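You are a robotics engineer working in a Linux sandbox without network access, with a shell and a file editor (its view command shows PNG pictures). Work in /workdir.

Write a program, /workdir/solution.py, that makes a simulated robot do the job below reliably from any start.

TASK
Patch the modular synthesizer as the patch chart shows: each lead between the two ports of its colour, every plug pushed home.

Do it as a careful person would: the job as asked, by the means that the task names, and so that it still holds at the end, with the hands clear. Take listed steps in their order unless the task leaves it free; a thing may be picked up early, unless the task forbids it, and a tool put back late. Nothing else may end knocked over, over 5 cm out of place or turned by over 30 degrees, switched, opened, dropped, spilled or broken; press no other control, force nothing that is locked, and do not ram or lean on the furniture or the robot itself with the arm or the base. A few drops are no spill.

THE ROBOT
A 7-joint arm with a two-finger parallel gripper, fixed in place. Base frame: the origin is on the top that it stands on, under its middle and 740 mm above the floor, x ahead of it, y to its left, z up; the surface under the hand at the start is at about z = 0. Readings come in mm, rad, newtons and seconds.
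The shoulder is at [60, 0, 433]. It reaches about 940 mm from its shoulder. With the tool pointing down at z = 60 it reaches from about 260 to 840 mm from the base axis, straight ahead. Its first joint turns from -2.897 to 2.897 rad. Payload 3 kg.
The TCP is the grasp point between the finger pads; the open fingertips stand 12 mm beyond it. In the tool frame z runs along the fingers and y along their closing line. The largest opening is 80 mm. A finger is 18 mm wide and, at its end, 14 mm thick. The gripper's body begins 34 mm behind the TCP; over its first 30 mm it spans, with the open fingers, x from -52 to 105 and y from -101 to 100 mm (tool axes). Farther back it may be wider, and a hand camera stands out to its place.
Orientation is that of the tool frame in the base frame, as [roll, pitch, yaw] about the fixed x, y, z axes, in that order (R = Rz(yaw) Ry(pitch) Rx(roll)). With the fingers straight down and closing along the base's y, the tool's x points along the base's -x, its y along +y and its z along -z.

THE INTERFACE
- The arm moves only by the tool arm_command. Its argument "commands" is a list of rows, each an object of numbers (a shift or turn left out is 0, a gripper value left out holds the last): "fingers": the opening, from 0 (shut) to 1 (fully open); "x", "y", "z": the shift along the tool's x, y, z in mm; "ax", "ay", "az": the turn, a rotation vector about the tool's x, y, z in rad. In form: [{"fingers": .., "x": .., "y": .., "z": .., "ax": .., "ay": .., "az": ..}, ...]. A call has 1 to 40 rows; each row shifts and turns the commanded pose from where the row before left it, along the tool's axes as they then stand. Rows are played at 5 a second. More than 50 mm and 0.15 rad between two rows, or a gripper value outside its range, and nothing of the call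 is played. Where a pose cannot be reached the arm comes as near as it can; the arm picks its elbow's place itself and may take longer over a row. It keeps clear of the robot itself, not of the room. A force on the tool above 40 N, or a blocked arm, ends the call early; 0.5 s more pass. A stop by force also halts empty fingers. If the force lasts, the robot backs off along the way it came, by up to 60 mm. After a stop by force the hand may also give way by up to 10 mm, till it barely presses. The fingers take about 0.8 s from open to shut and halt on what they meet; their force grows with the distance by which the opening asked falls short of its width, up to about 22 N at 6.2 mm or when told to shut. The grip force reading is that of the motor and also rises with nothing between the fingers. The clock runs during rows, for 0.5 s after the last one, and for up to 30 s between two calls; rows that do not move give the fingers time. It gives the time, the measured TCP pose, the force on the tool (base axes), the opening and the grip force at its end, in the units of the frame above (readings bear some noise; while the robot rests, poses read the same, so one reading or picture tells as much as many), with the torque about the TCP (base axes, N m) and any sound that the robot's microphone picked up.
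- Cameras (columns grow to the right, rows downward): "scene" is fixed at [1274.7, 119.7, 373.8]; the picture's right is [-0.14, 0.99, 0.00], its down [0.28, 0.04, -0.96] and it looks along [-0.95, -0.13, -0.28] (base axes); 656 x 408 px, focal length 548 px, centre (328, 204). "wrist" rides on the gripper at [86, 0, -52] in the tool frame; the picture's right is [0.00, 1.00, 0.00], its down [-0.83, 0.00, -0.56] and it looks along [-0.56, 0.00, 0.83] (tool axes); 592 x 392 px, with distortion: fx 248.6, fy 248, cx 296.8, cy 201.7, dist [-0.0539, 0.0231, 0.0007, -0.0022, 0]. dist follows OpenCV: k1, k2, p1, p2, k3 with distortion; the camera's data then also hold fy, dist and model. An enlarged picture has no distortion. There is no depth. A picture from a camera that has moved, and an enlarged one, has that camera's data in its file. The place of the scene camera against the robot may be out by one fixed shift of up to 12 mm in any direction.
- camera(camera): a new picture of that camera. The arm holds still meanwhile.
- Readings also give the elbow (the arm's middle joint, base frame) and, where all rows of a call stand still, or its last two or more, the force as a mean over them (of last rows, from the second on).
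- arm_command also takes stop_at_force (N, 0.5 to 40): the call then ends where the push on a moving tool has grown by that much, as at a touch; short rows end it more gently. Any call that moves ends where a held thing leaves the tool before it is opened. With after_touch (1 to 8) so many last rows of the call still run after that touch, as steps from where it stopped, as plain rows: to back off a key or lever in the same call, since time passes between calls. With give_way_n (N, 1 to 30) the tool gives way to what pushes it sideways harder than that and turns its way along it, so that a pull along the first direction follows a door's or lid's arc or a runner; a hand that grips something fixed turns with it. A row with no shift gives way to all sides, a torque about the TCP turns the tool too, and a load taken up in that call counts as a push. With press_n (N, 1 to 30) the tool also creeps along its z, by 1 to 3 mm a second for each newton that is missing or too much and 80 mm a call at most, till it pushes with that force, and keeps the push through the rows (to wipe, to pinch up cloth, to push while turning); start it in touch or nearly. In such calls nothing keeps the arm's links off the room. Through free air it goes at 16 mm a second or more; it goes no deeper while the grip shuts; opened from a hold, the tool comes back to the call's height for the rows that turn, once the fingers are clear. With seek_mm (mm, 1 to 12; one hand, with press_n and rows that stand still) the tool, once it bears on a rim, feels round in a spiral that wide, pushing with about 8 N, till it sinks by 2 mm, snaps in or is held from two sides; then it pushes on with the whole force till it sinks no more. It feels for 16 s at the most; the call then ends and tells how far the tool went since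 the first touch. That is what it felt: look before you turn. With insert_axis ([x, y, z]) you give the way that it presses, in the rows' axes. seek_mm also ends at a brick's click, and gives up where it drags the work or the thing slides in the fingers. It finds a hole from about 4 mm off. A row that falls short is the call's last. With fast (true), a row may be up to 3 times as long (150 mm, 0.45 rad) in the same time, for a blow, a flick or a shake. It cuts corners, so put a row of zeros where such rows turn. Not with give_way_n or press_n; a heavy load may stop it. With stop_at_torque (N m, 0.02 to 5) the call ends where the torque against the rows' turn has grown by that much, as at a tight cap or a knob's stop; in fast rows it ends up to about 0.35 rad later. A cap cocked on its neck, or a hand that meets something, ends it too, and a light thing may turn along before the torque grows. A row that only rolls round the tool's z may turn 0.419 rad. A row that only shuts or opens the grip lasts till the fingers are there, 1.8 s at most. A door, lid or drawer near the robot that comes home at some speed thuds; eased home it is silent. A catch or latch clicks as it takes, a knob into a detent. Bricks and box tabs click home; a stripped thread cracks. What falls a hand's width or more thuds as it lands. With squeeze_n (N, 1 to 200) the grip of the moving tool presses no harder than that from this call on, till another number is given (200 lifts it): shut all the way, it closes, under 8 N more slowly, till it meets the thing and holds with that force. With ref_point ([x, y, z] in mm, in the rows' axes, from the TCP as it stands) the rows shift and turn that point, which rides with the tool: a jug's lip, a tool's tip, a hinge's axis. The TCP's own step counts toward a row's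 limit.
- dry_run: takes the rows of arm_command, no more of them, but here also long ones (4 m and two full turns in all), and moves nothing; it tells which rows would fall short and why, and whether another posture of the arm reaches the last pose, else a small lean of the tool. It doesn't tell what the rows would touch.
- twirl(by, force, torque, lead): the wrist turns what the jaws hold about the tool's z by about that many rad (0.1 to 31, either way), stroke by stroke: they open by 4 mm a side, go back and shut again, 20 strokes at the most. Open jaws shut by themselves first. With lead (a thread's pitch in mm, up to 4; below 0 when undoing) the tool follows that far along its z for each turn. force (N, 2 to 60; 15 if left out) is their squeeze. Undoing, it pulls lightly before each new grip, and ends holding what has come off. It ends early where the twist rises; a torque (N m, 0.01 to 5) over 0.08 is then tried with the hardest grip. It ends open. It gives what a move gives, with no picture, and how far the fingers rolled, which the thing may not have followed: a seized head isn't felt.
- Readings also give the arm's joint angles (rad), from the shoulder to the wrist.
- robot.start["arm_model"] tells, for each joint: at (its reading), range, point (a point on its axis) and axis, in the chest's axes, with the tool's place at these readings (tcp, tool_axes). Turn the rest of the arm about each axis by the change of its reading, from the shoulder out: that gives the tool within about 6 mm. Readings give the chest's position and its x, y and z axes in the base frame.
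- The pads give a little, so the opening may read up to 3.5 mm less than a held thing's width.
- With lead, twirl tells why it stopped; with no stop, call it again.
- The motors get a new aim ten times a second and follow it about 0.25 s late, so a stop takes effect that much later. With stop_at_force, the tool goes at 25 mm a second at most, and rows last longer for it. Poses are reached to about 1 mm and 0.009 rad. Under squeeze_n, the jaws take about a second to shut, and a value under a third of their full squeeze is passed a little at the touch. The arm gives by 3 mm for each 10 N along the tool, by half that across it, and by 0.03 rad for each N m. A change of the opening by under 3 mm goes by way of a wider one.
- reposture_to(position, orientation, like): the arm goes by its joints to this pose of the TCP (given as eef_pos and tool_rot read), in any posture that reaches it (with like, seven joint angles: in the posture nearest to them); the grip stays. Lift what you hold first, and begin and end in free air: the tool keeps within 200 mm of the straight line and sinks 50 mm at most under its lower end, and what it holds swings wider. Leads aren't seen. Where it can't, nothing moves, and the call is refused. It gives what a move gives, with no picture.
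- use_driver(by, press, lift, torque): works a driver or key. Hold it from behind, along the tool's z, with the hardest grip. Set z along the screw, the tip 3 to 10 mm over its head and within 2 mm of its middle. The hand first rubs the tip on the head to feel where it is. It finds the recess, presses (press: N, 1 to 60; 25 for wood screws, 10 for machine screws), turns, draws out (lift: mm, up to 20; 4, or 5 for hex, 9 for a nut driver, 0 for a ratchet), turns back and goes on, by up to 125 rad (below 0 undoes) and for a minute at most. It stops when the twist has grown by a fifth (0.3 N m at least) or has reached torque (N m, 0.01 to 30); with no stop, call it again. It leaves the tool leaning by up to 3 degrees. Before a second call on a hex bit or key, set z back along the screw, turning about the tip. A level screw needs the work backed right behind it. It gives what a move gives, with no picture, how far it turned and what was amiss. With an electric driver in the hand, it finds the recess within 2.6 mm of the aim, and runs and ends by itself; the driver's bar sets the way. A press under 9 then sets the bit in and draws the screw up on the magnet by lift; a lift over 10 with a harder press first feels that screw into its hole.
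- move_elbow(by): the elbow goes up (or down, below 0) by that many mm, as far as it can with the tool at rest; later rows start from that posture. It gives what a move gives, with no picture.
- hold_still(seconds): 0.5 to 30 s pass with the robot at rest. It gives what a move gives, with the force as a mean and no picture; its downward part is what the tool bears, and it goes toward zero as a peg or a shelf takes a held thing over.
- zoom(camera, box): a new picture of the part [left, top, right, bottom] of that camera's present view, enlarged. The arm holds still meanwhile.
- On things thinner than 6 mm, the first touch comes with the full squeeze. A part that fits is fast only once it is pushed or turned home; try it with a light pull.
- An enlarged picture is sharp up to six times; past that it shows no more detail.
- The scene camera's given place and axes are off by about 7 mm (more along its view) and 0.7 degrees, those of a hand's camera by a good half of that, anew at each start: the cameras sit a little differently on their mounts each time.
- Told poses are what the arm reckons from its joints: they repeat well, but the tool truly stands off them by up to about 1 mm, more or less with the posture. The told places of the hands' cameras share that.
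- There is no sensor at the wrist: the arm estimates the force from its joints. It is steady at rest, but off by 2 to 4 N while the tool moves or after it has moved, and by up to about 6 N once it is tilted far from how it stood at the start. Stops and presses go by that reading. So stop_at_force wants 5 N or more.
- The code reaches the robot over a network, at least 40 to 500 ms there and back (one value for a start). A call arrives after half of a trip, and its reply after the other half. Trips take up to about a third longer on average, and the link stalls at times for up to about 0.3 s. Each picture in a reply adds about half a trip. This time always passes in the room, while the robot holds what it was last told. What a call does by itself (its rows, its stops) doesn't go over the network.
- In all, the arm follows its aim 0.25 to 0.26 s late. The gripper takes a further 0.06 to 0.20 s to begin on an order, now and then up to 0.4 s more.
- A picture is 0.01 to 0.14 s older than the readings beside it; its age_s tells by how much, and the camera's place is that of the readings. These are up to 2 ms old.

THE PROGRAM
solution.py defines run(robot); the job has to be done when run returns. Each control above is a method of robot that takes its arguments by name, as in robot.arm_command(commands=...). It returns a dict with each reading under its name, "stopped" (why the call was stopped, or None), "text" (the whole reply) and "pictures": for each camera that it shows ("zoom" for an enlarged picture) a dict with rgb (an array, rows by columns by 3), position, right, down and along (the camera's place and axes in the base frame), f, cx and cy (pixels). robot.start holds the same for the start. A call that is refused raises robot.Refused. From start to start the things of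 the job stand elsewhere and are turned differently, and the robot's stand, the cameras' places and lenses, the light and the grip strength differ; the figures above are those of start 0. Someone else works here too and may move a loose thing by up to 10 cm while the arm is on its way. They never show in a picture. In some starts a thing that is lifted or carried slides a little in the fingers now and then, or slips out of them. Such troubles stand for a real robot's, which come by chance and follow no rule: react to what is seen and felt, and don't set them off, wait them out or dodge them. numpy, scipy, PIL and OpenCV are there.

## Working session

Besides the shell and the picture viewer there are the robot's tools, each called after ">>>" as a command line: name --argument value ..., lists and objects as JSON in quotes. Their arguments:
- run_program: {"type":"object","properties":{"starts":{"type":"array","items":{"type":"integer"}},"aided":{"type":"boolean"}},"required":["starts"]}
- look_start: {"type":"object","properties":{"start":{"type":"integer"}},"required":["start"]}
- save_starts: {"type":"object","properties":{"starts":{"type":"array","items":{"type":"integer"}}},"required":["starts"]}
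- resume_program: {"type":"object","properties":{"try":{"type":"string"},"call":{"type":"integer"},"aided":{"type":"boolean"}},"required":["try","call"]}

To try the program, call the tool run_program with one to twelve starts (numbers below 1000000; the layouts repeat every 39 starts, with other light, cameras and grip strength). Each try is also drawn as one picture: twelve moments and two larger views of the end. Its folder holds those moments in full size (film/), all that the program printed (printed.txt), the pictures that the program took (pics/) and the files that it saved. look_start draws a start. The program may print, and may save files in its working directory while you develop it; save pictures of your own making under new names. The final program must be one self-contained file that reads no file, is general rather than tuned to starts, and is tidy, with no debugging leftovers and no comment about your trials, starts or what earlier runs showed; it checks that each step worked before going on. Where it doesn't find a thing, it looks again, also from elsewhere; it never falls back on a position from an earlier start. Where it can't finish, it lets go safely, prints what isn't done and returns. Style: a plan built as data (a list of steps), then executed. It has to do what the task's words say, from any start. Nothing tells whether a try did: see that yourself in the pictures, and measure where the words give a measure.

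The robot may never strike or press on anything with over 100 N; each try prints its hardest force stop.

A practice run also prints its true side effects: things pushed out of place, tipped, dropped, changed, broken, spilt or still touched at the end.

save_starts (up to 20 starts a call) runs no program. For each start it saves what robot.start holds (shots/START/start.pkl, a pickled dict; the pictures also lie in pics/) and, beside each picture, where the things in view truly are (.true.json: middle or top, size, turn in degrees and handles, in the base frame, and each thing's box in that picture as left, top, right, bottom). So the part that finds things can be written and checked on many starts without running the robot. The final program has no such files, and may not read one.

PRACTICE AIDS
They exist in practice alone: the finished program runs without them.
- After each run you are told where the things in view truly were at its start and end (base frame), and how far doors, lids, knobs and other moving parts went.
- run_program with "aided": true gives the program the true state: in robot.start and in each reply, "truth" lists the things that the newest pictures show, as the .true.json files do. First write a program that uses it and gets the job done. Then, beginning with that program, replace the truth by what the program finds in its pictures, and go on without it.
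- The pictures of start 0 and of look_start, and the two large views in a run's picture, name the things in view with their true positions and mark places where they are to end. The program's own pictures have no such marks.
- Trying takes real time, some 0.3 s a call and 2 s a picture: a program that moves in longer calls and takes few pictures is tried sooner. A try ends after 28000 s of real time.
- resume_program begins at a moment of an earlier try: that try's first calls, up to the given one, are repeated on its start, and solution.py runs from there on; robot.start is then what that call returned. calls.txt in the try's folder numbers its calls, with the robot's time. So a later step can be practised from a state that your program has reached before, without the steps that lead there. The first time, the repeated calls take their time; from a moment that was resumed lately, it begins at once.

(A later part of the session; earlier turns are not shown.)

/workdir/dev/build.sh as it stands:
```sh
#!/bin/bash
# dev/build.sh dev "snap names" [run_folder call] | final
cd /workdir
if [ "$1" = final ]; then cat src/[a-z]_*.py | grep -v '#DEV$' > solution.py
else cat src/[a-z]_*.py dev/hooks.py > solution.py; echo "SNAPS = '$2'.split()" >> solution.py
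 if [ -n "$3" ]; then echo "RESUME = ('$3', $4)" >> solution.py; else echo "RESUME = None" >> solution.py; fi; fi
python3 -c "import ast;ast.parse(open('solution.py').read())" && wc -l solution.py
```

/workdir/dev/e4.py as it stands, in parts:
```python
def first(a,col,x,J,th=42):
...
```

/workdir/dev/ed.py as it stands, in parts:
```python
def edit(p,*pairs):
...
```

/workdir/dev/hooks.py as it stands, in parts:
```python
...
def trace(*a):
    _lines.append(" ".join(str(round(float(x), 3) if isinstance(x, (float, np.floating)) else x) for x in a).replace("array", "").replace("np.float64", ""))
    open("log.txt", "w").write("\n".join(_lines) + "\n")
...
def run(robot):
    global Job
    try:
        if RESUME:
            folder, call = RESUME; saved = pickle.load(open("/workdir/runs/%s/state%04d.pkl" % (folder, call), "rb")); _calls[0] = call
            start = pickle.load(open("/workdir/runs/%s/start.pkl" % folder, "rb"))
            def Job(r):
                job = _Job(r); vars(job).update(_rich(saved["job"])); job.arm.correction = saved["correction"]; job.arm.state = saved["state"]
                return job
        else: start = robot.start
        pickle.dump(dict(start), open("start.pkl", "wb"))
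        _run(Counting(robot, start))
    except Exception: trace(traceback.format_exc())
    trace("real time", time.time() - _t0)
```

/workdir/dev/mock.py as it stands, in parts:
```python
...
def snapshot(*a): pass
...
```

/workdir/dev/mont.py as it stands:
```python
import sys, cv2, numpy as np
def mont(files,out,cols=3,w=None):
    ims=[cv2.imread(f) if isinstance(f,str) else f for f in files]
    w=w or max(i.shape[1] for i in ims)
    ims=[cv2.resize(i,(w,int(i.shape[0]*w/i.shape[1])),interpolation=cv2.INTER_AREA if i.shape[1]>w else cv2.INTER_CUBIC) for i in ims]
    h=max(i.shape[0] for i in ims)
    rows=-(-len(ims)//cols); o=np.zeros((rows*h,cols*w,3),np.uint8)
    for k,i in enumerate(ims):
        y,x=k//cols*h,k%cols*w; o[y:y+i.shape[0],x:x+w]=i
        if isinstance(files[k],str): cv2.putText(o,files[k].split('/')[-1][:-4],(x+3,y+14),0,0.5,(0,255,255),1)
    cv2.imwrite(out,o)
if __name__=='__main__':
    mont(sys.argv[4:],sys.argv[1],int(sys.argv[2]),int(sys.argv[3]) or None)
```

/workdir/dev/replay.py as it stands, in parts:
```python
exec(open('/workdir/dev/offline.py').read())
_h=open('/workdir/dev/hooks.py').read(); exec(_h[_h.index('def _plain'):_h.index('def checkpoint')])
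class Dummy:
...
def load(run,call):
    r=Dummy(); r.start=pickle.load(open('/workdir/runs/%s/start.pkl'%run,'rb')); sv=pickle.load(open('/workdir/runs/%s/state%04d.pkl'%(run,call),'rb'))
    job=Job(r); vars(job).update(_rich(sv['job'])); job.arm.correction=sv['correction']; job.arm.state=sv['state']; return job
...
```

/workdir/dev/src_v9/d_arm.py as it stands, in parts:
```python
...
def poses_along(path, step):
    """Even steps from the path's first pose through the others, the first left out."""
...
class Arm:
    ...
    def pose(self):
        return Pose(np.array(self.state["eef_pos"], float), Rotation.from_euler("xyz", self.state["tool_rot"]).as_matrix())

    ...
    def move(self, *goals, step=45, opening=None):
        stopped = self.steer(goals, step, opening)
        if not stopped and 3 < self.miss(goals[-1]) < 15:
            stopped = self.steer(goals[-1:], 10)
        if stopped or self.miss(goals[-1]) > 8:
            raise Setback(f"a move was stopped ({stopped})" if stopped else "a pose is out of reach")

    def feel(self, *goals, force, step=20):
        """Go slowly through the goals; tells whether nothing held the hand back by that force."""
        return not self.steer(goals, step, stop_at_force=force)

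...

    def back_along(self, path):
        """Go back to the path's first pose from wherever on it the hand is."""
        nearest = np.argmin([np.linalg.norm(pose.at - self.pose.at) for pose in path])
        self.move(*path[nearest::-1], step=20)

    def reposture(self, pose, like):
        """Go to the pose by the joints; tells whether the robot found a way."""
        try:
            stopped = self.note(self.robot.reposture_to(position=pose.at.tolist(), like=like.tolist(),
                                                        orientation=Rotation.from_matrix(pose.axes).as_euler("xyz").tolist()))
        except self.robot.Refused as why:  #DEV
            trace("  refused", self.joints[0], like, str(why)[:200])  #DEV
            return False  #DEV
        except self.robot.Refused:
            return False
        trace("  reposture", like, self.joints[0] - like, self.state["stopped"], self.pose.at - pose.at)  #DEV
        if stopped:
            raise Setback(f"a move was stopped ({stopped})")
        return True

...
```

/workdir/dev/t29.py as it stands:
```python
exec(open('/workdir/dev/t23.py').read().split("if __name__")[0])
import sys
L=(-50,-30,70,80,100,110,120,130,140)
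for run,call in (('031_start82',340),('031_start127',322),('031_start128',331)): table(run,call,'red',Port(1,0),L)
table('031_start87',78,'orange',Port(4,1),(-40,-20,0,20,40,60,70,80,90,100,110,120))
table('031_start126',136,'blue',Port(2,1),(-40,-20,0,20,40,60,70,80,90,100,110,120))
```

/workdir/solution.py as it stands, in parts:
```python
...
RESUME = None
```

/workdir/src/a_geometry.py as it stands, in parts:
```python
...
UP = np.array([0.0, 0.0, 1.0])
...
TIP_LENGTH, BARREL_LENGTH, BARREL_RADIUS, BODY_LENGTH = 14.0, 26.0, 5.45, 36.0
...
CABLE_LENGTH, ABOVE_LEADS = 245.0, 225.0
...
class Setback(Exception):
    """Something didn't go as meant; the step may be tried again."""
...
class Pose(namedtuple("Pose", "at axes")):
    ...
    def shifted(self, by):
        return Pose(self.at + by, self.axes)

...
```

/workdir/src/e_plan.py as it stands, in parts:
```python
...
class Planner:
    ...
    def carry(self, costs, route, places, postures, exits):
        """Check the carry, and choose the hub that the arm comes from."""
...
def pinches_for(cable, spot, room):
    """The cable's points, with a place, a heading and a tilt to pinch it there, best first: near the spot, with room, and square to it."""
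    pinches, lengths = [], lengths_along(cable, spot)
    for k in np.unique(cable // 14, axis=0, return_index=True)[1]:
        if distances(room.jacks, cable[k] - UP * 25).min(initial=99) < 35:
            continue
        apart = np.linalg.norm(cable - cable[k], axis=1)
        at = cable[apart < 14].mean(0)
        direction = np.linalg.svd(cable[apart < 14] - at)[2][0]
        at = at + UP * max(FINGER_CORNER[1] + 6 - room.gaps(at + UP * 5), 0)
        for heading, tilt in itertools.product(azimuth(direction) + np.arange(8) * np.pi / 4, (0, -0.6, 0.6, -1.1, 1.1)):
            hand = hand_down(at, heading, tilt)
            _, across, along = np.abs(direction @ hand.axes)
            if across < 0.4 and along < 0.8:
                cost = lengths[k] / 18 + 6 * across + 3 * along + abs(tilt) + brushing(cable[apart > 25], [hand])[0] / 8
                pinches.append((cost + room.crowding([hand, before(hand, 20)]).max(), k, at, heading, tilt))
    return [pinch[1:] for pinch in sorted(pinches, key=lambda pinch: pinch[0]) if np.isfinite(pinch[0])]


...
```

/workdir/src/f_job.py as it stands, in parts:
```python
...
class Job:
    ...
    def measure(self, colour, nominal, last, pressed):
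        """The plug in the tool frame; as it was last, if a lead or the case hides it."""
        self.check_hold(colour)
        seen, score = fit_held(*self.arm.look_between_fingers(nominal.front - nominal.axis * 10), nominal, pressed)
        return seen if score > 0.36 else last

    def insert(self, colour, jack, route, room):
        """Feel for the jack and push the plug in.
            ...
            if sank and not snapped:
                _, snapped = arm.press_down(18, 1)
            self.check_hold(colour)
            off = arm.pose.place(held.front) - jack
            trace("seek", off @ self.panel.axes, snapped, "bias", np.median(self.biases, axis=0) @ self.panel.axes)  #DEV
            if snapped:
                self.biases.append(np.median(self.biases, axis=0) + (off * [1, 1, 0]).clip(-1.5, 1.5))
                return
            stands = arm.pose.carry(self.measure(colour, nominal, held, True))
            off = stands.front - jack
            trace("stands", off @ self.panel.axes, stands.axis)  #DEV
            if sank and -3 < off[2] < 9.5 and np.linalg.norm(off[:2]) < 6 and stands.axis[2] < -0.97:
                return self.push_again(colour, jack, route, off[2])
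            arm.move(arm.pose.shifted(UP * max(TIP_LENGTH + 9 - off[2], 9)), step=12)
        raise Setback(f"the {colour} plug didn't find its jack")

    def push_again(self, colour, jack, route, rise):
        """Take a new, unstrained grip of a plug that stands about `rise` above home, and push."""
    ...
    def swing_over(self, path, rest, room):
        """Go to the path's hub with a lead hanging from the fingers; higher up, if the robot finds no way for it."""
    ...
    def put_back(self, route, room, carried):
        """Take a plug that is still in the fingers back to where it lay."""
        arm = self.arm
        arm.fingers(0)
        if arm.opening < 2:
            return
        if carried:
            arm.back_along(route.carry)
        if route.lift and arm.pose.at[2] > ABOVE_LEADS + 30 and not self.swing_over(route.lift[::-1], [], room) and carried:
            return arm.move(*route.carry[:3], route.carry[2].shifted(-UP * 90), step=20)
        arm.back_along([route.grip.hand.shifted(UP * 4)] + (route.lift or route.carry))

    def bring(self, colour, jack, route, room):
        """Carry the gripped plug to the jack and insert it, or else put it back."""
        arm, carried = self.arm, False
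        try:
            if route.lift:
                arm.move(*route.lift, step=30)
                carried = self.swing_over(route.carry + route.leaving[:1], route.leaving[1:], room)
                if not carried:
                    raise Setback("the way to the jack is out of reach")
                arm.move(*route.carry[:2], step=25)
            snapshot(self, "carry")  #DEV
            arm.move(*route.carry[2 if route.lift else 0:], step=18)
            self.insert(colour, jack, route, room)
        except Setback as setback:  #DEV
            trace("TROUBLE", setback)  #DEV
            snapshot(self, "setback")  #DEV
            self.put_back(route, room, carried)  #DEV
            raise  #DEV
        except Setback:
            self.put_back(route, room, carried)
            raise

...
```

```bash
cd /workdir; cat > /tmp/e.py <<'E'
exec(open('dev/ed.py').read())
edit('src/e_plan.py',("lengths[k] / 18","lengths[k] / 12"))
edit('src/d_arm.py',
(("    def back_along(","    def reposture("),'''    def skim(self, path):
        """Go through the poses among the leads. Where one catches on the hand, step back and go on higher up."""
        poses = [self.pose] + poses_along([self.pose, *path], 18)
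        for _ in range(4):
            if len(poses) < 2 or self.feel(*poses[1:], force=6):
                return
            poses = poses[max(self.nearest(poses) - 2, 0):]
            poses = [self.pose, poses[0]] + [pose.shifted(UP * 25) for pose in poses]
        raise Setback("a lead kept holding the hand back")

    def nearest(self, path):
        """Which of the path's poses the hand is at."""
        return np.argmin([np.linalg.norm(pose.at - self.pose.at) for pose in path])

'''))
edit('src/f_job.py',
("""            stands = arm.pose.carry(self.measure(colour, nominal, held, True))
            off = stands.front - jack
""","""            stands = arm.pose.carry(self.measure(colour, nominal, held, True))
            astray, off = np.linalg.norm(off[:2]) > 10 or off[2] < -4, stands.front - jack
"""),
("""            arm.move(arm.pose.shifted(UP * max(TIP_LENGTH + 9 - off[2], 9)), step=12)
""","""            arm.move(arm.pose.shifted(UP * max(TIP_LENGTH + 9 - off[2], 9)), step=12)
            if astray:
                break
"""),
(("        if carried:\n            arm.back_along","    def bring("),'''        lowering = [route.grip.hand.shifted(UP * 4)] + (route.lift or route.carry[:1])
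        if carried:
            way = poses_along(route.carry[1:] if route.lift else lowering[:1] + route.carry, 18)
            arm.skim(way[arm.nearest(way)::-1] if route.lift else way[max(arm.nearest(way), 1):0:-1])
        if route.lift and carried:
            arm.move(route.carry[0])
        if route.lift and arm.pose.at[2] > ABOVE_LEADS + 30 and not self.swing_over(route.lift[::-1], [], room) and carried:
            return arm.move(*route.carry[:3], route.carry[2].shifted(-UP * 90), step=20)
        arm.move(*lowering[arm.nearest(lowering)::-1], step=20)

'''))
E
echo
```

```text
(no output)
```

```bash
cd /workdir; cat > /tmp/e.py <<'E'
exec(open('dev/ed.py').read())
edit('src/e_plan.py',("lengths[k] / 18","lengths[k] / 12"))
edit('src/d_arm.py',
(("    def back_along(","    def reposture("),'''    def back_from_here(self, path):
        """The path's poses from the one that the hand is nearest to back to the first."""
        return path[np.argmin([np.linalg.norm(pose.at - self.pose.at) for pose in path])::-1]

    def skim(self, path):
        """Go through the poses among the leads. Where one catches on the hand, step back and go on higher up."""
        poses = poses_along([self.pose, *path], 18)
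        for _ in range(4):
            if self.feel(*poses, force=6):
                return
            back, *ahead = poses[max(len(self.back_from_here(poses)) - 3, 0):]
            poses = [back] + [pose.shifted(UP * 25) for pose in (back, *ahead)]
        raise Setback("a lead kept holding the hand back")

'''))
edit('src/f_job.py',
("""            stands = arm.pose.carry(self.measure(colour, nominal, held, True))
            off = stands.front - jack
""","""            astray = np.linalg.norm((off - side * offset)[:2]) > 9 or off[2] < -4  # the panel isn't where it was
            stands = arm.pose.carry(self.measure(colour, nominal, held, True))
            off = stands.front - jack
"""),
("""            arm.move(arm.pose.shifted(UP * max(TIP_LENGTH + 9 - off[2], 9)), step=12)
""","""            arm.move(arm.pose.shifted(UP * max(TIP_LENGTH + 9 - off[2], 9)), step=12)
            if astray:
                break
"""),
(("        if carried:\n            arm.back_along","    def bring("),'''        if carried:
            arm.skim(arm.back_from_here(route.carry[-4:]))
            arm.move(*arm.back_from_here(route.carry), step=20)
        if route.lift and arm.pose.at[2] > ABOVE_LEADS + 30 and not self.swing_over(route.lift[::-1], [], room) and carried:
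            return arm.move(*route.carry[:3], route.carry[2].shifted(-UP * 90), step=20)
        arm.move(*arm.back_from_here([route.grip.hand.shifted(UP * 4)] + (route.lift or route.carry)), step=20)

'''),
(("                carried = self.swing_over(","            self.insert("),'''                if not self.swing_over(route.carry + route.leaving[:1], route.leaving[1:], room):
                    raise Setback("the way to the jack is out of reach")
            arm.move(*route.carry[:-3], step=20)
            snapshot(self, "carry")  #DEV
            carried = True
            arm.skim(route.carry[-3:])
'''))
E
python3 /tmp/e.py; sed -n '/def put_back/,/def clear_jack/p' src/f_job.py
```

```text
    def put_back(self, route, room, carried):
        """Take a plug that is still in the fingers back to where it lay."""
        arm = self.arm
        arm.fingers(0)
        if arm.opening < 2:
            return
        if carried:
            arm.skim(arm.back_from_here(route.carry[-4:]))
            arm.move(*arm.back_from_here(route.carry), step=20)
        if route.lift and arm.pose.at[2] > ABOVE_LEADS + 30 and not self.swing_over(route.lift[::-1], [], room) and carried:
            return arm.move(*route.carry[:3], route.carry[2].shifted(-UP * 90), step=20)
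        arm.move(*arm.back_from_here([route.grip.hand.shifted(UP * 4)] + (route.lift or route.carry)), step=20)

    def bring(self, colour, jack, route, room):
        """Carry the gripped plug to the jack and insert it, or else put it back."""
        arm, carried = self.arm, False
        try:
            if route.lift:
                arm.move(*route.lift, step=30)
                if not self.swing_over(route.carry + route.leaving[:1], route.leaving[1:], room):
                    raise Setback("the way to the jack is out of reach")
            arm.move(*route.carry[:-3], step=20)
            snapshot(self, "carry")  #DEV
            carried = True
            arm.skim(route.carry[-3:])
            self.insert(colour, jack, route, room)
        except Setback as setback:  #DEV
            trace("TROUBLE", setback)  #DEV
            snapshot(self, "setback")  #DEV
            self.put_back(route, room, carried)  #DEV
            raise  #DEV
        except Setback:
            self.put_back(route, room, carried)
            raise

    def clear_jack(self, colour, port):
```

```bash
cd /workdir; cat > /tmp/e.py <<'E'
exec(open('dev/ed.py').read())
edit('src/f_job.py',
("""            arm.skim(arm.back_from_here(route.carry[-4:]))
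            arm.move(*arm.back_from_here(route.carry), step=20)
""","""            way_back = arm.back_from_here(route.carry)
            if len(way_back) > 2:
                arm.skim(way_back[:-2])
            arm.move(*way_back[-2:], step=20)
"""),
("""            arm.move(*route.carry[:-3], step=20)
            snapshot(self, "carry")  #DEV
            carried = True
""","""            carried = True
            arm.move(*route.carry[:-3], step=20)
            snapshot(self, "carry")  #DEV
"""))
edit('dev/hooks.py',
("        if RESUME:\n            folder, call = RESUME;","""        if robot.start["clock"] > 5:
            import glob
            def near(f):
                s = pickle.load(open(f, "rb"))["state"]; return abs(s["clock"] - robot.start["clock"]) + np.abs(np.subtract(s["joint angles"], robot.start["joint angles"])).sum() * 50
            best = min((f for f in glob.glob("/workdir/runs/0[3-9]*/state*.pkl") if os.path.abspath(os.path.dirname(f)) != os.getcwd()), key=near); trace("resumed from", best, near(best))
            folder, call = best.split("/")[3], int(best[-8:-4]);"""))
edit('src/d_arm.py',("""            back, *ahead = poses[""","""            trace("CAUGHT")  #DEV
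            back, *ahead = poses["""))
E
python3 /tmp/e.py; grep -n "back_along" src/*; sed -n '/^def run/,$p' dev/hooks.py; time python3 dev/t29.py 2>&1 | cut -c1-150 | grep -v none | tail -12
```

```text
def run(robot):
    global Job
    try:
        if robot.start["clock"] > 5:
            import glob
            def near(f):
                s = pickle.load(open(f, "rb"))["state"]; return abs(s["clock"] - robot.start["clock"]) + np.abs(np.subtract(s["joint angles"], robot.start["joint angles"])).sum() * 50
            best = min((f for f in glob.glob("/workdir/runs/0[3-9]*/state*.pkl") if os.path.abspath(os.path.dirname(f)) != os.getcwd()), key=near); trace("resumed from", best, near(best))
            folder, call = best.split("/")[3], int(best[-8:-4]); saved = pickle.load(open("/workdir/runs/%s/state%04d.pkl" % (folder, call), "rb")); _calls[0] = call
            start = pickle.load(open("/workdir/runs/%s/start.pkl" % folder, "rb"))
            def Job(r):
                job = _Job(r); vars(job).update(_rich(saved["job"])); job.arm.correction = saved["correction"]; job.arm.state = saved["state"]
                return job
        else: start = robot.start
        pickle.dump(dict(start), open("start.pkl", "wb"))
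        _run(Counting(robot, start))
    except Exception: trace(traceback.format_exc())
    trace("real time", time.time() - _t0)
130 route slant 43 skew -0 lean 130 cost 14.0 grip 1.8 n 125 via [ 103. -180.   74.] [ 15. -26.  28.]
140 route slant 43 skew -0 lean 140 cost 16.8 grip 1.8 n 125 via [ 110. -187.   74.] [ 15. -26.  28.]
031_start87 orange Port(column=4, row=1)
-40 route slant 40 skew 0 lean -40 cost 20.1 grip 3.6 n 144 via [ -50. -163.   74.] [ -9. -29.  28.]
100 route slant 36 skew 0 lean 100 cost 38.5 grip 9.2 n 142 via [  48. -187.   74.] [  8. -29.  28.]
110 route slant 36 skew 0 lean 110 cost 19.4 grip 9.2 n 133 via [  51. -196.   74.] [  8. -29.  28.]
120 route slant 36 skew 0 lean 120 cost 22.0 grip 9.2 n 133 via [  55. -205.   74.] [  8. -29.  28.]
031_start126 blue Port(column=2, row=1)
-40 route slant 36 skew 0 lean -40 cost 20.3 grip 6.4 n 150 via [-110. -103.   74.] [-22. -21.  28.]
70 route slant -54 skew -0 lean 70 cost 16.7 grip 9.1 n 139 via [ -32. -160.   74.] [ -6. -29.  28.]
110 route slant 36 skew 0 lean 110 cost 15.6 grip 6.4 n 129 via [  51. -196.   74.] [  8. -29.  28.]
120 route slant 36 skew 0 lean 120 cost 15.9 grip 6.4 n 127 via [  55. -205.   74.] [  8. -29.  28.]
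real	1m21.986s
user	1m21.320s
sys	0m0.050s
```

```bash
cd /workdir; sed -n '/STEP plug_in green 0B 520/,/TROUBLE/p' runs/031_start40/log.txt | grep -v "  cand\|  rise\|^rises\|  move\|prepare" | cut -c1-210; ls runs/031_start40/*.png | sed 's/.*\///' | sed -n 16,26p | tr '\n' ' '; dev/build.sh dev "done setback snag aim"
```

```text
STEP plug_in green 0B 520.8 call 248
  reposture [ 0.77  0.22 -1.69  2.28  0.02  1.41  0.6 ] [-0.01  0.04  0.01  0.    0.03 -0.   -0.03] None [-0.14 -0.12 -0.25]
  reposture [ 0.57 -0.2  -1.16  2.37 -0.43  1.61  0.08] [-0.06  0.01  0.05  0.01  0.01 -0.01 -0.01] None [-0.83  0.18 -0.33]
  reposture [ 0.51 -0.47 -0.68  2.71 -0.83  1.6  -0.44] [-0.01  0.01  0.01 -0.    0.   -0.01 -0.01] None [ 0.31 -0.53  0.1 ]
follow 0.89
route slant 43 skew -0 lean 0 cost 3.7 grip 1.8 n 105 via [ -53. -143.   74.] [-10. -28.  28.]
  reposture [-0.26 -0.34 -0.29  2.7  -0.93  1.27 -0.74] [-0.  0.  0. -0. -0.  0. -0.] None [-0.81  0.21  0.1 ]
pick green [110.07 -73.79 -40.39] [0.   1.   0.01] refit [ 0.17  0.07 -0.25] [1. 1. 1. 1.] held [ 4.92  0.   21.94]
grip 9.5 [-0.29 -0.17  0.01]
held [ 0.    0.   -0.28] 0.0 0.651
snap 17 aim
press 11 4.5 None ['the tool went since the first touch: [-1.6, 4.0, -3.5]'] 9.8 [-2.4, -3.3, 9.3]
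seek [ 3.87 -4.96  9.69] False bias [-0.61 -1.15  0.  ]
held [-6.98  2.59 -0.74] 54.717 0.346
stands [ 3.87 -4.96  9.69] [-0. -0. -1.]
held [-1.44 -1.01 -0.4 ] 0.573 0.536
snap 18 aim
press 11 4.5 None ['the tool went since the first touch: [-5.7, -0.3, -1.5]'] 9.8 [-0.5, -4.9, 9.1]
seek [4.02 3.01 9.48] False bias [-0.61 -1.15  0.  ]
held [-7.46 -0.61 -0.94] 56.58 0.39
stands [ 3.92 16.92 23.12] [-0.61 -0.57 -0.55]
held [-1.94 -3.65 -0.54] 8.594 0.45
snap 19 aim
press 11 4.5 None ['the tool went since the first touch: [-1.0, -5.1, -4.3]'] 9.8 [3.3, -1.9, 6.3]
seek [-2.61 -0.57  6.4 ] False bias [-0.61 -1.15  0.  ]
held [-2.79 -0.47  0.74] 55.72 0.268
stands [-2.61 -0.57  6.4 ] [ 0.   -0.01 -1.  ]
held [-1.54  0.03 -0.4 ] 46.983 0.579
TROUBLE the green plug has slid too far in the fingers
s15_aim.png s16_done.png s17_aim.png s18_aim.png s19_aim.png s20_setback.png s21_setback.png s22_setback.png s23_setback.png s24_setback.png s25_setback.png 1881 solution.py
```

```bash
cd /workdir; python3 - <<'E'
import glob,os,re
calls=[l.split() for l in open('runs/031_start40/calls.txt') if l[0].isdigit()]
cams=[int(c[0]) for c in calls if c[3] in('camera','zoom')]
files=[f for f in sorted(glob.glob('runs/031_start40/pics/*.png'),key=lambda f:int(os.path.basename(f).split('_')[0])) if '000_' not in f]
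fs=[f for c,f in zip(cams,files) if 268<c<300 and 'zoom' in f]
os.system('python3 dev/mont.py /tmp/m.png 4 400 '+' '.join(fs[:8]))
E
```

```text
(no output)
```

View /tmp/m.png

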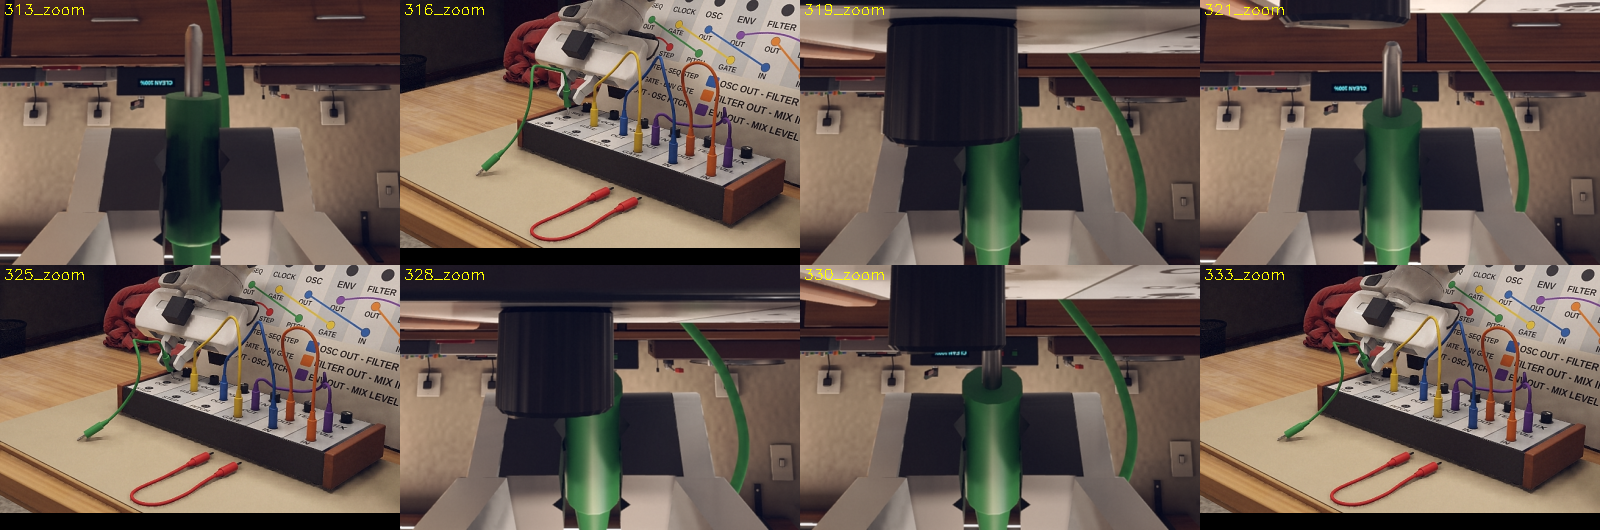

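```bash
cd /workdir; cp -r src dev/src_v10
```

```text
(no output)
```

>>> run_program --starts '[121,165,204,166,205,167,136,17,18,22,23]'

```text
start 121: the program ran to its end; ended at 559 s after 230 calls; force stops 0; side effects: none; picture: runs/032_start121/film.png
truly, at the start (base frame, mm): red patch lead middle [547.0, -68.0, 14.0]; red plug middle [527.0, 13.0, 17.0], turned -1.0 degrees; red plug middle [571.0, 12.0, 17.0], turned -1.0 degrees; yellow patch lead middle [283.0, -62.0, 14.0]; yellow plug middle [263.0, 19.0, 17.0], turned -1.0 degrees; yellow plug middle [307.0, 18.0, 17.0], turned -1.0 degrees; green patch lead middle [635.0, -70.0, 14.0]; green plug middle [615.0, 11.0, 17.0], turned -1.0 degrees; green plug middle [659.0, 10.0, 17.0], turned -1.0 degrees; blue patch lead middle [371.0, -64.0, 14.0]; blue plug middle [351.0, 17.0, 17.0], turned -1.0 degrees; blue plug middle [395.0, 16.0, 17.0], turned -1.0 degrees; orange patch lead middle [723.0, -71.0, 14.0]; orange plug middle [703.0, 10.0, 17.0], turned -1.0 degrees; orange plug middle [747.0, 9.0, 17.0], turned -1.0 degrees; purple patch lead middle [459.0, -66.0, 14.0]
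truly, at the end (base frame, mm): red patch lead middle [547.0, -68.0, 14.0]; red plug middle [527.0, 13.0, 17.0], turned -1.0 degrees; red plug middle [571.0, 12.0, 17.0], turned 0.0 degrees; yellow patch lead middle [283.0, -62.0, 14.0]; yellow plug middle [263.0, 19.0, 17.0], turned -2.0 degrees; yellow plug middle [307.0, 18.0, 17.0], turned -1.0 degrees; green patch lead middle [635.0, -70.0, 14.0]; green plug middle [615.0, 11.0, 17.0], turned -3.0 degrees; green plug middle [660.0, 10.0, 17.0], turned -3.0 degrees; blue patch lead middle [371.0, -64.0, 14.0]; blue plug middle [351.0, 17.0, 17.0], turned -2.0 degrees; blue plug middle [395.0, 16.0, 17.0], turned -1.0 degrees; orange patch lead middle [631.0, 66.0, 78.0]; orange plug middle [590.0, 116.0, 68.0], turned 40.0 degrees; orange plug middle [595.0, 16.0, 16.0], turned -31.0 degrees; purple patch lead middle [602.0, 117.0, 108.0]
plug_in: the orange plug didn't find its jack
plug_in: no orange plug lay where it could be taken
plug_in: no orange plug lay where it could be taken
plug_in: no orange plug lay where it could be taken
plug_in: something lay in the hand's way to the orange plug
plug_in: something lay in the hand's way to the orange plug

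start 165: the program ran to its end; ended at 1062 s after 453 calls; force stops 0; side effects: none; picture: runs/032_start165/film.png
truly, at the start (base frame, mm): red patch lead middle [561.0, -165.0, 14.0]; red plug middle [538.0, -84.0, 17.0], turned 1.0 degrees; red plug middle [582.0, -84.0, 17.0], turned 1.0 degrees; yellow patch lead middle [297.0, -168.0, 14.0]; yellow plug middle [274.0, -88.0, 17.0], turned 1.0 degrees; yellow plug middle [318.0, -87.0, 17.0], turned 1.0 degrees; green patch lead middle [649.0, -164.0, 14.0]; green plug middle [626.0, -83.0, 17.0], turned 1.0 degrees; green plug middle [670.0, -83.0, 17.0], turned 1.0 degrees; blue patch lead middle [385.0, -167.0, 14.0]; blue plug middle [362.0, -87.0, 17.0], turned 1.0 degrees; blue plug middle [406.0, -86.0, 17.0], turned 1.0 degrees; orange patch lead middle [737.0, -162.0, 14.0]; orange plug middle [714.0, -82.0, 17.0], turned 1.0 degrees; orange plug middle [758.0, -82.0, 17.0], turned 1.0 degrees; purple patch lead middle [473.0, -166.0, 14.0]
truly, at the end (base frame, mm): red patch lead middle [561.0, -165.0, 14.0]; red plug middle [537.0, -84.0, 16.0], turned 1.0 degrees; red plug middle [582.0, -84.0, 16.0], turned 1.0 degrees; yellow patch lead middle [487.0, 26.0, 112.0]; yellow plug middle [432.0, 10.0, 68.0], turned 103.0 degrees; yellow plug middle [543.0, -22.0, 68.0], turned 12.0 degrees; green patch lead middle [383.0, -44.0, 99.0]; green plug middle [355.0, -91.0, 27.0], turned 37.0 degrees; green plug middle [377.0, 7.0, 69.0], turned -9.0 degrees; blue patch lead middle [550.0, 10.0, 138.0]; blue plug middle [487.0, 13.0, 68.0], turned 136.0 degrees; blue plug middle [598.0, -20.0, 68.0], turned 46.0 degrees; orange patch lead middle [633.0, 3.0, 145.0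]; orange plug middle [596.0, 18.0, 68.0], turned 100.0 degrees; orange plug middle [653.0, -17.0, 68.0], turned 26.0 degrees; purple patch lead middle [592.0, 51.0, 92.0]
plug_in: no green plug lay where it could be taken
plug_in: no green plug lay where it could be taken
plug_in: no green plug lay where it could be taken
plug_in: no green plug lay where it could be taken
plug_in: no green plug lay where it could be taken
plug_in: no green plug lay where it could be taken

start 204: the program ran to its end; ended at 1135 s after 444 calls; force stops 0; side effects: none; picture: runs/032_start204/film.png
truly, at the start (base frame, mm): red patch lead middle [561.0, -165.0, 14.0]; red plug middle [538.0, -84.0, 17.0], turned 1.0 degrees; red plug middle [582.0, -84.0, 17.0], turned 1.0 degrees; yellow patch lead middle [297.0, -168.0, 14.0]; yellow plug middle [274.0, -88.0, 17.0], turned 1.0 degrees; yellow plug middle [318.0, -87.0, 17.0], turned 1.0 degrees; green patch lead middle [649.0, -164.0, 14.0]; green plug middle [626.0, -83.0, 17.0], turned 1.0 degrees; green plug middle [670.0, -83.0, 17.0], turned 1.0 degrees; blue patch lead middle [385.0, -167.0, 14.0]; blue plug middle [362.0, -87.0, 17.0], turned 1.0 degrees; blue plug middle [406.0, -86.0, 17.0], turned 1.0 degrees; orange patch lead middle [737.0, -162.0, 14.0]; orange plug middle [714.0, -82.0, 17.0], turned 1.0 degrees; orange plug middle [758.0, -82.0, 17.0], turned 1.0 degrees; purple patch lead middle [473.0, -166.0, 14.0]
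truly, at the end (base frame, mm): red patch lead middle [408.0, -5.0, 142.0]; red plug middle [433.0, -19.0, 68.0], turned 115.0 degrees; red plug middle [378.0, -20.0, 68.0], turned 51.0 degrees; yellow patch lead middle [495.0, 0.0, 136.0]; yellow plug middle [433.0, 18.0, 68.0], turned 108.0 degrees; yellow plug middle [543.0, -18.0, 68.0], turned 19.0 degrees; green patch lead middle [419.0, -7.0, 113.0]; green plug middle [488.0, -19.0, 68.0], turned -10.0 degrees; green plug middle [378.0, 18.0, 68.0], turned -86.0 degrees; blue patch lead middle [550.0, 9.0, 140.0]; blue plug middle [488.0, 19.0, 68.0], turned 142.0 degrees; blue plug middle [598.0, -17.0, 68.0], turned 34.0 degrees; orange patch lead middle [642.0, 20.0, 140.0]; orange plug middle [653.0, -17.0, 68.0], turned 155.0 degrees; orange plug middle [598.0, 20.0, 69.0], turned 121.0 degrees; purple patch lead middle [594.0, 56.0, 101.0]
plug_in: a pose is out of reach
plug_in: the green lead lay over the jack
All the leads are patched.

start 166: the program ran to its end; ended at 1069 s after 427 calls; force stops 0; side effects: none; picture: runs/032_start166/film.png
truly, at the start (base frame, mm): red patch lead middle [544.0, -55.0, 14.0]; red plug middle [522.0, 26.0, 17.0], turned 0.0 degrees; red plug middle [566.0, 26.0, 17.0], turned 0.0 degrees; yellow patch lead middle [280.0, -54.0, 14.0]; yellow plug middle [258.0, 26.0, 17.0], turned 0.0 degrees; yellow plug middle [302.0, 26.0, 17.0], turned 0.0 degrees; green patch lead middle [632.0, -55.0, 14.0]; green plug middle [610.0, 26.0, 17.0], turned 0.0 degrees; green plug middle [654.0, 26.0, 17.0], turned 0.0 degrees; blue patch lead middle [368.0, -55.0, 14.0]; blue plug middle [346.0, 26.0, 17.0], turned 0.0 degrees; blue plug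 middle [390.0, 26.0, 17.0], turned 0.0 degrees; orange patch lead middle [720.0, -55.0, 14.0]; orange plug middle [698.0, 26.0, 17.0], turned 0.0 degrees; orange plug middle [742.0, 25.0, 17.0], turned 0.0 degrees; purple patch lead middle [456.0, -55.0, 14.0]
truly, at the end (base frame, mm): red patch lead middle [391.0, 91.0, 144.0]; red plug middle [418.0, 93.0, 68.0], turned 128.0 degrees; red plug middle [363.0, 93.0, 68.0], turned 42.0 degrees; yellow patch lead middle [465.0, 126.0, 139.0]; yellow plug middle [528.0, 92.0, 68.0], turned 138.0 degrees; yellow plug middle [418.0, 131.0, 68.0], turned 27.0 degrees; green patch lead middle [417.0, 102.0, 141.0]; green plug middle [363.0, 131.0, 68.0], turned 26.0 degrees; green plug middle [473.0, 93.0, 68.0], turned 0.0 degrees; blue patch lead middle [533.0, 111.0, 143.0]; blue plug middle [583.0, 92.0, 68.0], turned 128.0 degrees; blue plug middle [473.0, 131.0, 68.0], turned 32.0 degrees; orange patch lead middle [613.0, 103.0, 146.0]; orange plug middle [583.0, 130.0, 68.0], turned 44.0 degrees; orange plug middle [638.0, 92.0, 68.0], turned 11.0 degrees; purple patch lead middle [590.0, 140.0, 108.0]
plug_in: the orange plug went in without a snap
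All the leads are patched.

start 205: the program ran to its end; ended at 1055 s after 467 calls; force stops 0; side effects: none; picture: runs/032_start205/film.png
truly, at the start (base frame, mm): red patch lead middle [544.0, -55.0, 14.0]; red plug middle [522.0, 26.0, 17.0], turned 0.0 degrees; red plug middle [566.0, 26.0, 17.0], turned 0.0 degrees; yellow patch lead middle [280.0, -54.0, 14.0]; yellow plug middle [258.0, 26.0, 17.0], turned 0.0 degrees; yellow plug middle [302.0, 26.0, 17.0], turned 0.0 degrees; green patch lead middle [632.0, -55.0, 14.0]; green plug middle [610.0, 26.0, 17.0], turned 0.0 degrees; green plug middle [654.0, 26.0, 17.0], turned 0.0 degrees; blue patch lead middle [368.0, -55.0, 14.0]; blue plug middle [346.0, 26.0, 17.0], turned 0.0 degrees; blue plug middle [390.0, 26.0, 17.0], turned 0.0 degrees; orange patch lead middle [720.0, -55.0, 14.0]; orange plug middle [698.0, 26.0, 17.0], turned 0.0 degrees; orange plug middle [742.0, 25.0, 17.0], turned 0.0 degrees; purple patch lead middle [456.0, -55.0, 14.0]
truly, at the end (base frame, mm): red patch lead middle [391.0, 102.0, 144.0]; red plug middle [418.0, 92.0, 68.0], turned 131.0 degrees; red plug middle [363.0, 92.0, 68.0], turned 66.0 degrees; yellow patch lead middle [481.0, 117.0, 141.0]; yellow plug middle [528.0, 92.0, 68.0], turned 166.0 degrees; yellow plug middle [418.0, 130.0, 68.0], turned 20.0 degrees; green patch lead middle [404.0, 104.0, 117.0]; green plug middle [363.0, 131.0, 68.0], turned 21.0 degrees; green plug middle [473.0, 92.0, 68.0], turned 15.0 degrees; blue patch lead middle [534.0, 112.0, 142.0]; blue plug middle [583.0, 92.0, 68.0], turned 101.0 degrees; blue plug middle [473.0, 130.0, 68.0], turned 36.0 degrees; orange patch lead middle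 [612.0, 101.0, 146.0]; orange plug middle [583.0, 130.0, 69.0], turned 36.0 degrees; orange plug middle [638.0, 92.0, 68.0], turned 4.0 degrees; purple patch lead middle [598.0, 123.0, 100.0]
plug_in: the orange plug has slid too far in the fingers
plug_in: the green plug has slid too far in the fingers
All the leads are patched.

start 167: the program ran to its end; ended at 1099 s after 461 calls; force stops 0; side effects: none; picture: runs/032_start167/film.png
truly, at the start (base frame, mm): red patch lead middle [552.0, -68.0, 14.0]; red plug middle [531.0, 14.0, 17.0], turned 0.0 degrees; red plug middle [575.0, 13.0, 17.0], turned 0.0 degrees; yellow patch lead middle [289.0, -66.0, 14.0]; yellow plug middle [267.0, 15.0, 17.0], turned 0.0 degrees; yellow plug middle [311.0, 15.0, 17.0], turned 0.0 degrees; green patch lead middle [640.0, -68.0, 14.0]; green plug middle [619.0, 13.0, 17.0], turned 0.0 degrees; green plug middle [663.0, 13.0, 17.0], turned 0.0 degrees; blue patch lead middle [376.0, -66.0, 14.0]; blue plug middle [355.0, 15.0, 17.0], turned 0.0 degrees; blue plug middle [399.0, 14.0, 17.0], turned 0.0 degrees; orange patch lead middle [729.0, -68.0, 14.0]; orange plug middle [707.0, 13.0, 17.0], turned 0.0 degrees; orange plug middle [751.0, 13.0, 17.0], turned 0.0 degrees; purple patch lead middle [465.0, -67.0, 14.0]
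truly, at the end (base frame, mm): red patch lead middle [408.0, 88.0, 143.0]; red plug middle [427.0, 80.0, 68.0], turned 114.0 degrees; red plug middle [372.0, 81.0, 68.0], turned 44.0 degrees; yellow patch lead middle [478.0, 97.0, 133.0]; yellow plug middle [537.0, 80.0, 68.0], turned -34.0 degrees; yellow plug middle [428.0, 118.0, 68.0], turned -18.0 degrees; green patch lead middle [419.0, 91.0, 86.0]; green plug middle [372.0, 118.0, 68.0], turned 2.0 degrees; green plug middle [482.0, 80.0, 68.0], turned 152.0 degrees; blue patch lead middle [536.0, 94.0, 137.0]; blue plug middle [592.0, 79.0, 68.0], turned -4.0 degrees; blue plug middle [483.0, 118.0, 68.0], turned -8.0 degrees; orange patch lead middle [619.0, 87.0, 146.0]; orange plug middle [592.0, 118.0, 68.0], turned 31.0 degrees; orange plug middle [647.0, 79.0, 68.0], turned -41.0 degrees; purple patch lead middle [605.0, 123.0, 90.0]
plug_in: the way to the jack is out of reach
plug_in: something lay in the hand's way to the green plug
All the leads are patched.

start 136: the program ran to its end; ended at 1309 s after 552 calls; force stops 1, the hardest at 44 N; side effects: none; picture: runs/032_start136/film.png
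truly, at the start (base frame, mm): red patch lead middle [546.0, -69.0, 14.0]; red plug middle [525.0, 13.0, 17.0], turned -1.0 degrees; red plug middle [569.0, 12.0, 17.0], turned -1.0 degrees; yellow patch lead middle [282.0, -65.0, 14.0]; yellow plug middle [261.0, 16.0, 17.0], turned -1.0 degrees; yellow plug middle [305.0, 16.0, 17.0], turned -1.0 degrees; green patch lead middle [634.0, -70.0, 14.0]; green plug middle [613.0, 11.0, 17.0], turned -1.0 degrees; green plug middle [657.0, 11.0, 17.0], turned -1.0 degrees; blue patch lead middle [370.0, -66.0, 14.0]; blue plug middle [349.0, 15.0, 17.0], turned -1.0 degrees; blue plug middle [393.0, 14.0, 17.0], turned -1.0 degrees; orange patch lead middle [722.0, -71.0, 14.0]; orange plug middle [701.0, 10.0, 17.0], turned -1.0 degrees; orange plug middle [745.0, 9.0, 17.0], turned -1.0 degrees; purple patch lead middle [458.0, -67.0, 14.0]
truly, at the end (base frame, mm): red patch lead middle [537.0, -96.0, 14.0]; red plug middle [513.0, -14.0, 16.0], turned 2.0 degrees; red plug middle [551.0, -17.0, 16.0], turned 8.0 degrees; yellow patch lead middle [444.0, 35.0, 122.0]; yellow plug middle [462.0, -22.0, 33.0], turned 151.0 degrees; yellow plug middle [400.0, 65.0, 72.0], turned 18.0 degrees; green patch lead middle [531.0, -26.0, 51.0]; green plug middle [593.0, 7.0, 68.0], turned -31.0 degrees; green plug middle [603.0, -39.0, 17.0], turned -135.0 degrees; blue patch lead middle [514.0, 40.0, 143.0]; blue plug middle [556.0, 2.0, 74.0], turned 92.0 degrees; blue plug middle [454.0, 57.0, 72.0], turned -27.0 degrees; orange patch lead middle [616.0, 10.0, 120.0]; orange plug middle [611.0, -7.0, 75.0], turned 99.0 degrees; orange plug middle [562.0, 39.0, 72.0], turned 33.0 degrees; purple patch lead middle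 [566.0, 67.0, 82.0]
plug_in: the purple plug slipped out of the fingers
plug_in: a move was stopped (stopped in row 21: the force on the tool passed its limit at 44 N (the readings are from after the stop); the commanded pose is now the measured one)
plug_in: a plug has come out again
plug_in: a plug has come out again
plug_in: the purple plug went in without a snap
plug_in: the purple plug went in without a snap
plug_in: the orange plug went in without a snap
plug_in: the orange plug went in without a snap
plug_in: the orange plug went in without a snap
plug_in: the orange plug went in without a snap
plug_in: the orange plug went in without a snap

start 17: the program ran to its end; ended at 1106 s after 473 calls; force stops 0; side effects: none; picture: runs/032_start17/film.png
truly, at the start (base frame, mm): red patch lead middle [451.0, 152.0, 14.0]; red plug middle [473.0, 71.0, 17.0], turned 180.0 degrees; red plug middle [429.0, 71.0, 17.0], turned -180.0 degrees; yellow patch lead middle [715.0, 152.0, 14.0]; yellow plug middle [737.0, 71.0, 17.0], turned 180.0 degrees; yellow plug middle [693.0, 71.0, 17.0], turned -180.0 degrees; green patch lead middle [363.0, 152.0, 14.0]; green plug middle [385.0, 71.0, 17.0], turned 180.0 degrees; green plug middle [341.0, 71.0, 17.0], turned -180.0 degrees; blue patch lead middle [627.0, 152.0, 14.0]; blue plug middle [649.0, 71.0, 17.0], turned 180.0 degrees; blue plug middle [605.0, 71.0, 17.0], turned -180.0 degrees; orange patch lead middle [275.0, 152.0, 14.0]; orange plug middle [297.0, 71.0, 17.0], turned 180.0 degrees; orange plug middle [253.0, 71.0, 17.0], turned -180.0 degrees; purple patch lead middle [539.0, 152.0, 14.0]
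truly, at the end (base frame, mm): red patch lead middle [597.0, -12.0, 141.0]; red plug middle [633.0, 5.0, 68.0], turned -89.0 degrees; red plug middle [578.0, 5.0, 68.0], turned -107.0 degrees; yellow patch lead middle [515.0, -19.0, 142.0]; yellow plug middle [468.0, 5.0, 68.0], turned -46.0 degrees; yellow plug middle [578.0, -33.0, 68.0], turned -136.0 degrees; green patch lead middle [578.0, -2.0, 142.0]; green plug middle [633.0, -33.0, 68.0], turned -144.0 degrees; green plug middle [523.0, 5.0, 68.0], turned 175.0 degrees; blue patch lead middle [460.0, -20.0, 142.0]; blue plug middle [413.0, 5.0, 68.0], turned -38.0 degrees; blue plug middle [523.0, -33.0, 68.0], turned -139.0 degrees; orange patch lead middle [384.0, -5.0, 145.0]; orange plug middle [413.0, -33.0, 68.0], turned -139.0 degrees; orange plug middle [358.0, 5.0, 68.0], turned -161.0 degrees; purple patch lead middle [414.0, -57.0, 89.0]
plug_in: no purple plug lay where it could be taken
plug_in: no purple plug lay where it could be taken
plug_in: no purple plug lay where it could be taken
plug_in: no purple plug lay where it could be taken
plug_in: no purple plug lay where it could be taken
All the leads are patched.

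start 18: the program ran to its end; ended at 937 s after 401 calls; force stops 0; side effects: none; picture: runs/032_start18/film.png
truly, at the start (base frame, mm): red patch lead middle [460.0, 160.0, 14.0]; red plug middle [482.0, 79.0, 17.0], turned -179.0 degrees; red plug middle [438.0, 79.0, 17.0], turned -179.0 degrees; yellow patch lead middle [723.0, 162.0, 14.0]; yellow plug middle [746.0, 82.0, 17.0], turned -179.0 degrees; yellow plug middle [702.0, 81.0, 17.0], turned -179.0 degrees; green patch lead middle [372.0, 159.0, 14.0]; green plug middle [394.0, 78.0, 17.0], turned -179.0 degrees; green plug middle [350.0, 78.0, 17.0], turned -179.0 degrees; blue patch lead middle [635.0, 161.0, 14.0]; blue plug middle [658.0, 81.0, 17.0], turned -179.0 degrees; blue plug middle [614.0, 80.0, 17.0], turned -179.0 degrees; orange patch lead middle [283.0, 158.0, 14.0]; orange plug middle [306.0, 77.0, 17.0], turned -179.0 degrees; orange plug middle [262.0, 77.0, 17.0], turned -179.0 degrees; purple patch lead middle [547.0, 160.0, 14.0]
truly, at the end (base frame, mm): red patch lead middle [596.0, 6.0, 138.0]; red plug middle [587.0, 14.0, 68.0], turned 9.0 degrees; red plug middle [642.0, 15.0, 68.0], turned -111.0 degrees; yellow patch lead middle [526.0, -6.0, 142.0]; yellow plug middle [477.0, 13.0, 68.0], turned -41.0 degrees; yellow plug middle [588.0, -24.0, 68.0], turned -147.0 degrees; green patch lead middle [584.0, 1.0, 143.0]; green plug middle [643.0, -23.0, 68.0], turned -139.0 degrees; green plug middle [532.0, 13.0, 68.0], turned 161.0 degrees; blue patch lead middle [477.0, -3.0, 142.0]; blue plug middle [533.0, -25.0, 68.0], turned -154.0 degrees; blue plug middle [422.0, 12.0, 68.0], turned -136.0 degrees; orange patch lead middle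 [395.0, 4.0, 145.0]; orange plug middle [423.0, -26.0, 68.0], turned -148.0 degrees; orange plug middle [367.0, 12.0, 68.0], turned -164.0 degrees; purple patch lead middle [408.0, -24.0, 105.0]
All the leads are patched.

start 22: the program ran to its end; ended at 964 s after 400 calls; force stops 0; side effects: none; picture: runs/032_start22/film.png
truly, at the start (base frame, mm): red patch lead middle [458.0, 157.0, 14.0]; red plug middle [478.0, 76.0, 17.0], turned 179.0 degrees; red plug middle [434.0, 76.0, 17.0], turned 179.0 degrees; yellow patch lead middle [721.0, 153.0, 14.0]; yellow plug middle [742.0, 72.0, 17.0], turned 179.0 degrees; yellow plug middle [698.0, 73.0, 17.0], turned 179.0 degrees; green patch lead middle [370.0, 158.0, 14.0]; green plug middle [390.0, 77.0, 17.0], turned 179.0 degrees; green plug middle [346.0, 77.0, 17.0], turned 179.0 degrees; blue patch lead middle [634.0, 154.0, 14.0]; blue plug middle [654.0, 73.0, 17.0], turned 179.0 degrees; blue plug middle [610.0, 74.0, 17.0], turned 179.0 degrees; orange patch lead middle [281.0, 159.0, 14.0]; orange plug middle [302.0, 78.0, 17.0], turned 179.0 degrees; orange plug middle [258.0, 78.0, 17.0], turned 179.0 degrees; purple patch lead middle [545.0, 155.0, 14.0]
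truly, at the end (base frame, mm): red patch lead middle [601.0, 2.0, 147.0]; red plug middle [582.0, 8.0, 68.0], turned -2.0 degrees; red plug middle [637.0, 7.0, 68.0], turned -93.0 degrees; yellow patch lead middle [526.0, -3.0, 143.0]; yellow plug middle [582.0, -30.0, 68.0], turned -148.0 degrees; yellow plug middle [472.0, 9.0, 68.0], turned -179.0 degrees; green patch lead middle [576.0, -11.0, 143.0]; green plug middle [527.0, 9.0, 68.0], turned -25.0 degrees; green plug middle [637.0, -31.0, 68.0], turned -142.0 degrees; blue patch lead middle [472.0, -6.0, 142.0]; blue plug middle [527.0, -29.0, 68.0], turned -148.0 degrees; blue plug middle [417.0, 10.0, 68.0], turned -133.0 degrees; orange patch lead middle [386.0, -4.0, 146.0]; orange plug middle [417.0, -28.0, 68.0], turned -146.0 degrees; orange plug middle [362.0, 11.0, 68.0], turned -140.0 degrees; purple patch lead middle [399.0, -14.0, 89.0]
plug_in: something lay in the hand's way to the orange plug
All the leads are patched.

start 23: the program ran to its end; ended at 1044 s after 511 calls; force stops 0; side effects: none; picture: runs/032_start23/film.png
truly, at the start (base frame, mm): red patch lead middle [200.0, 432.0, 14.0]; red plug middle [272.0, 389.0, 17.0], turned -136.0 degrees; red plug middle [240.0, 358.0, 17.0], turned -136.0 degrees; yellow patch lead middle [391.0, 614.0, 14.0]; yellow plug middle [463.0, 571.0, 17.0], turned -136.0 degrees; yellow plug middle [431.0, 541.0, 17.0], turned -136.0 degrees; green patch lead middle [137.0, 371.0, 14.0]; green plug middle [208.0, 328.0, 17.0], turned -136.0 degrees; green plug middle [176.0, 297.0, 17.0], turned -136.0 degrees; blue patch lead middle [328.0, 553.0, 14.0]; blue plug middle [399.0, 510.0, 17.0], turned -136.0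 degrees; blue plug middle [367.0, 480.0, 17.0], turned -136.0 degrees; orange patch lead middle [73.0, 310.0, 14.0]; orange plug middle [145.0, 267.0, 17.0], turned -136.0 degrees; orange plug middle [113.0, 237.0, 17.0], turned -136.0 degrees; purple patch lead middle [264.0, 492.0, 14.0]
truly, at the end (base frame, mm): red patch lead middle [410.0, 420.0, 146.0]; red plug middle [393.0, 412.0, 68.0], turned 46.0 degrees; red plug middle [433.0, 451.0, 68.0], turned -62.0 degrees; yellow patch lead middle [374.0, 340.0, 137.0]; yellow plug middle [314.0, 336.0, 68.0], turned 63.0 degrees; yellow plug middle [420.0, 385.0, 68.0], turned -43.0 degrees; green patch lead middle [400.0, 403.0, 143.0]; green plug middle [459.0, 423.0, 68.0], turned -88.0 degrees; green plug middle [354.0, 374.0, 68.0], turned -142.0 degrees; blue patch lead middle [326.0, 312.0, 142.0]; blue plug middle [275.0, 297.0, 68.0], turned 2.0 degrees; blue plug middle [380.0, 346.0, 68.0], turned -91.0 degrees; orange patch lead middle [255.0, 277.0, 137.0]; orange plug middle [301.0, 270.0, 69.0], turned -103.0 degrees; orange plug middle [235.0, 259.0, 68.0], turned -126.0 degrees; purple patch lead middle [282.0, 277.0, 91.0]
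plug_in: no orange plug lay where it could be taken
plug_in: no orange plug lay where it could be taken
plug_in: a move was stopped (stopped in row 3: the held thing left the tool; the commanded pose is now the measured one)
plug_in: the orange plug isn't where it was seen
plug_in: no orange plug lay where it could be taken
plug_in: the purple lead lay over the jack
All the leads are patched.
```

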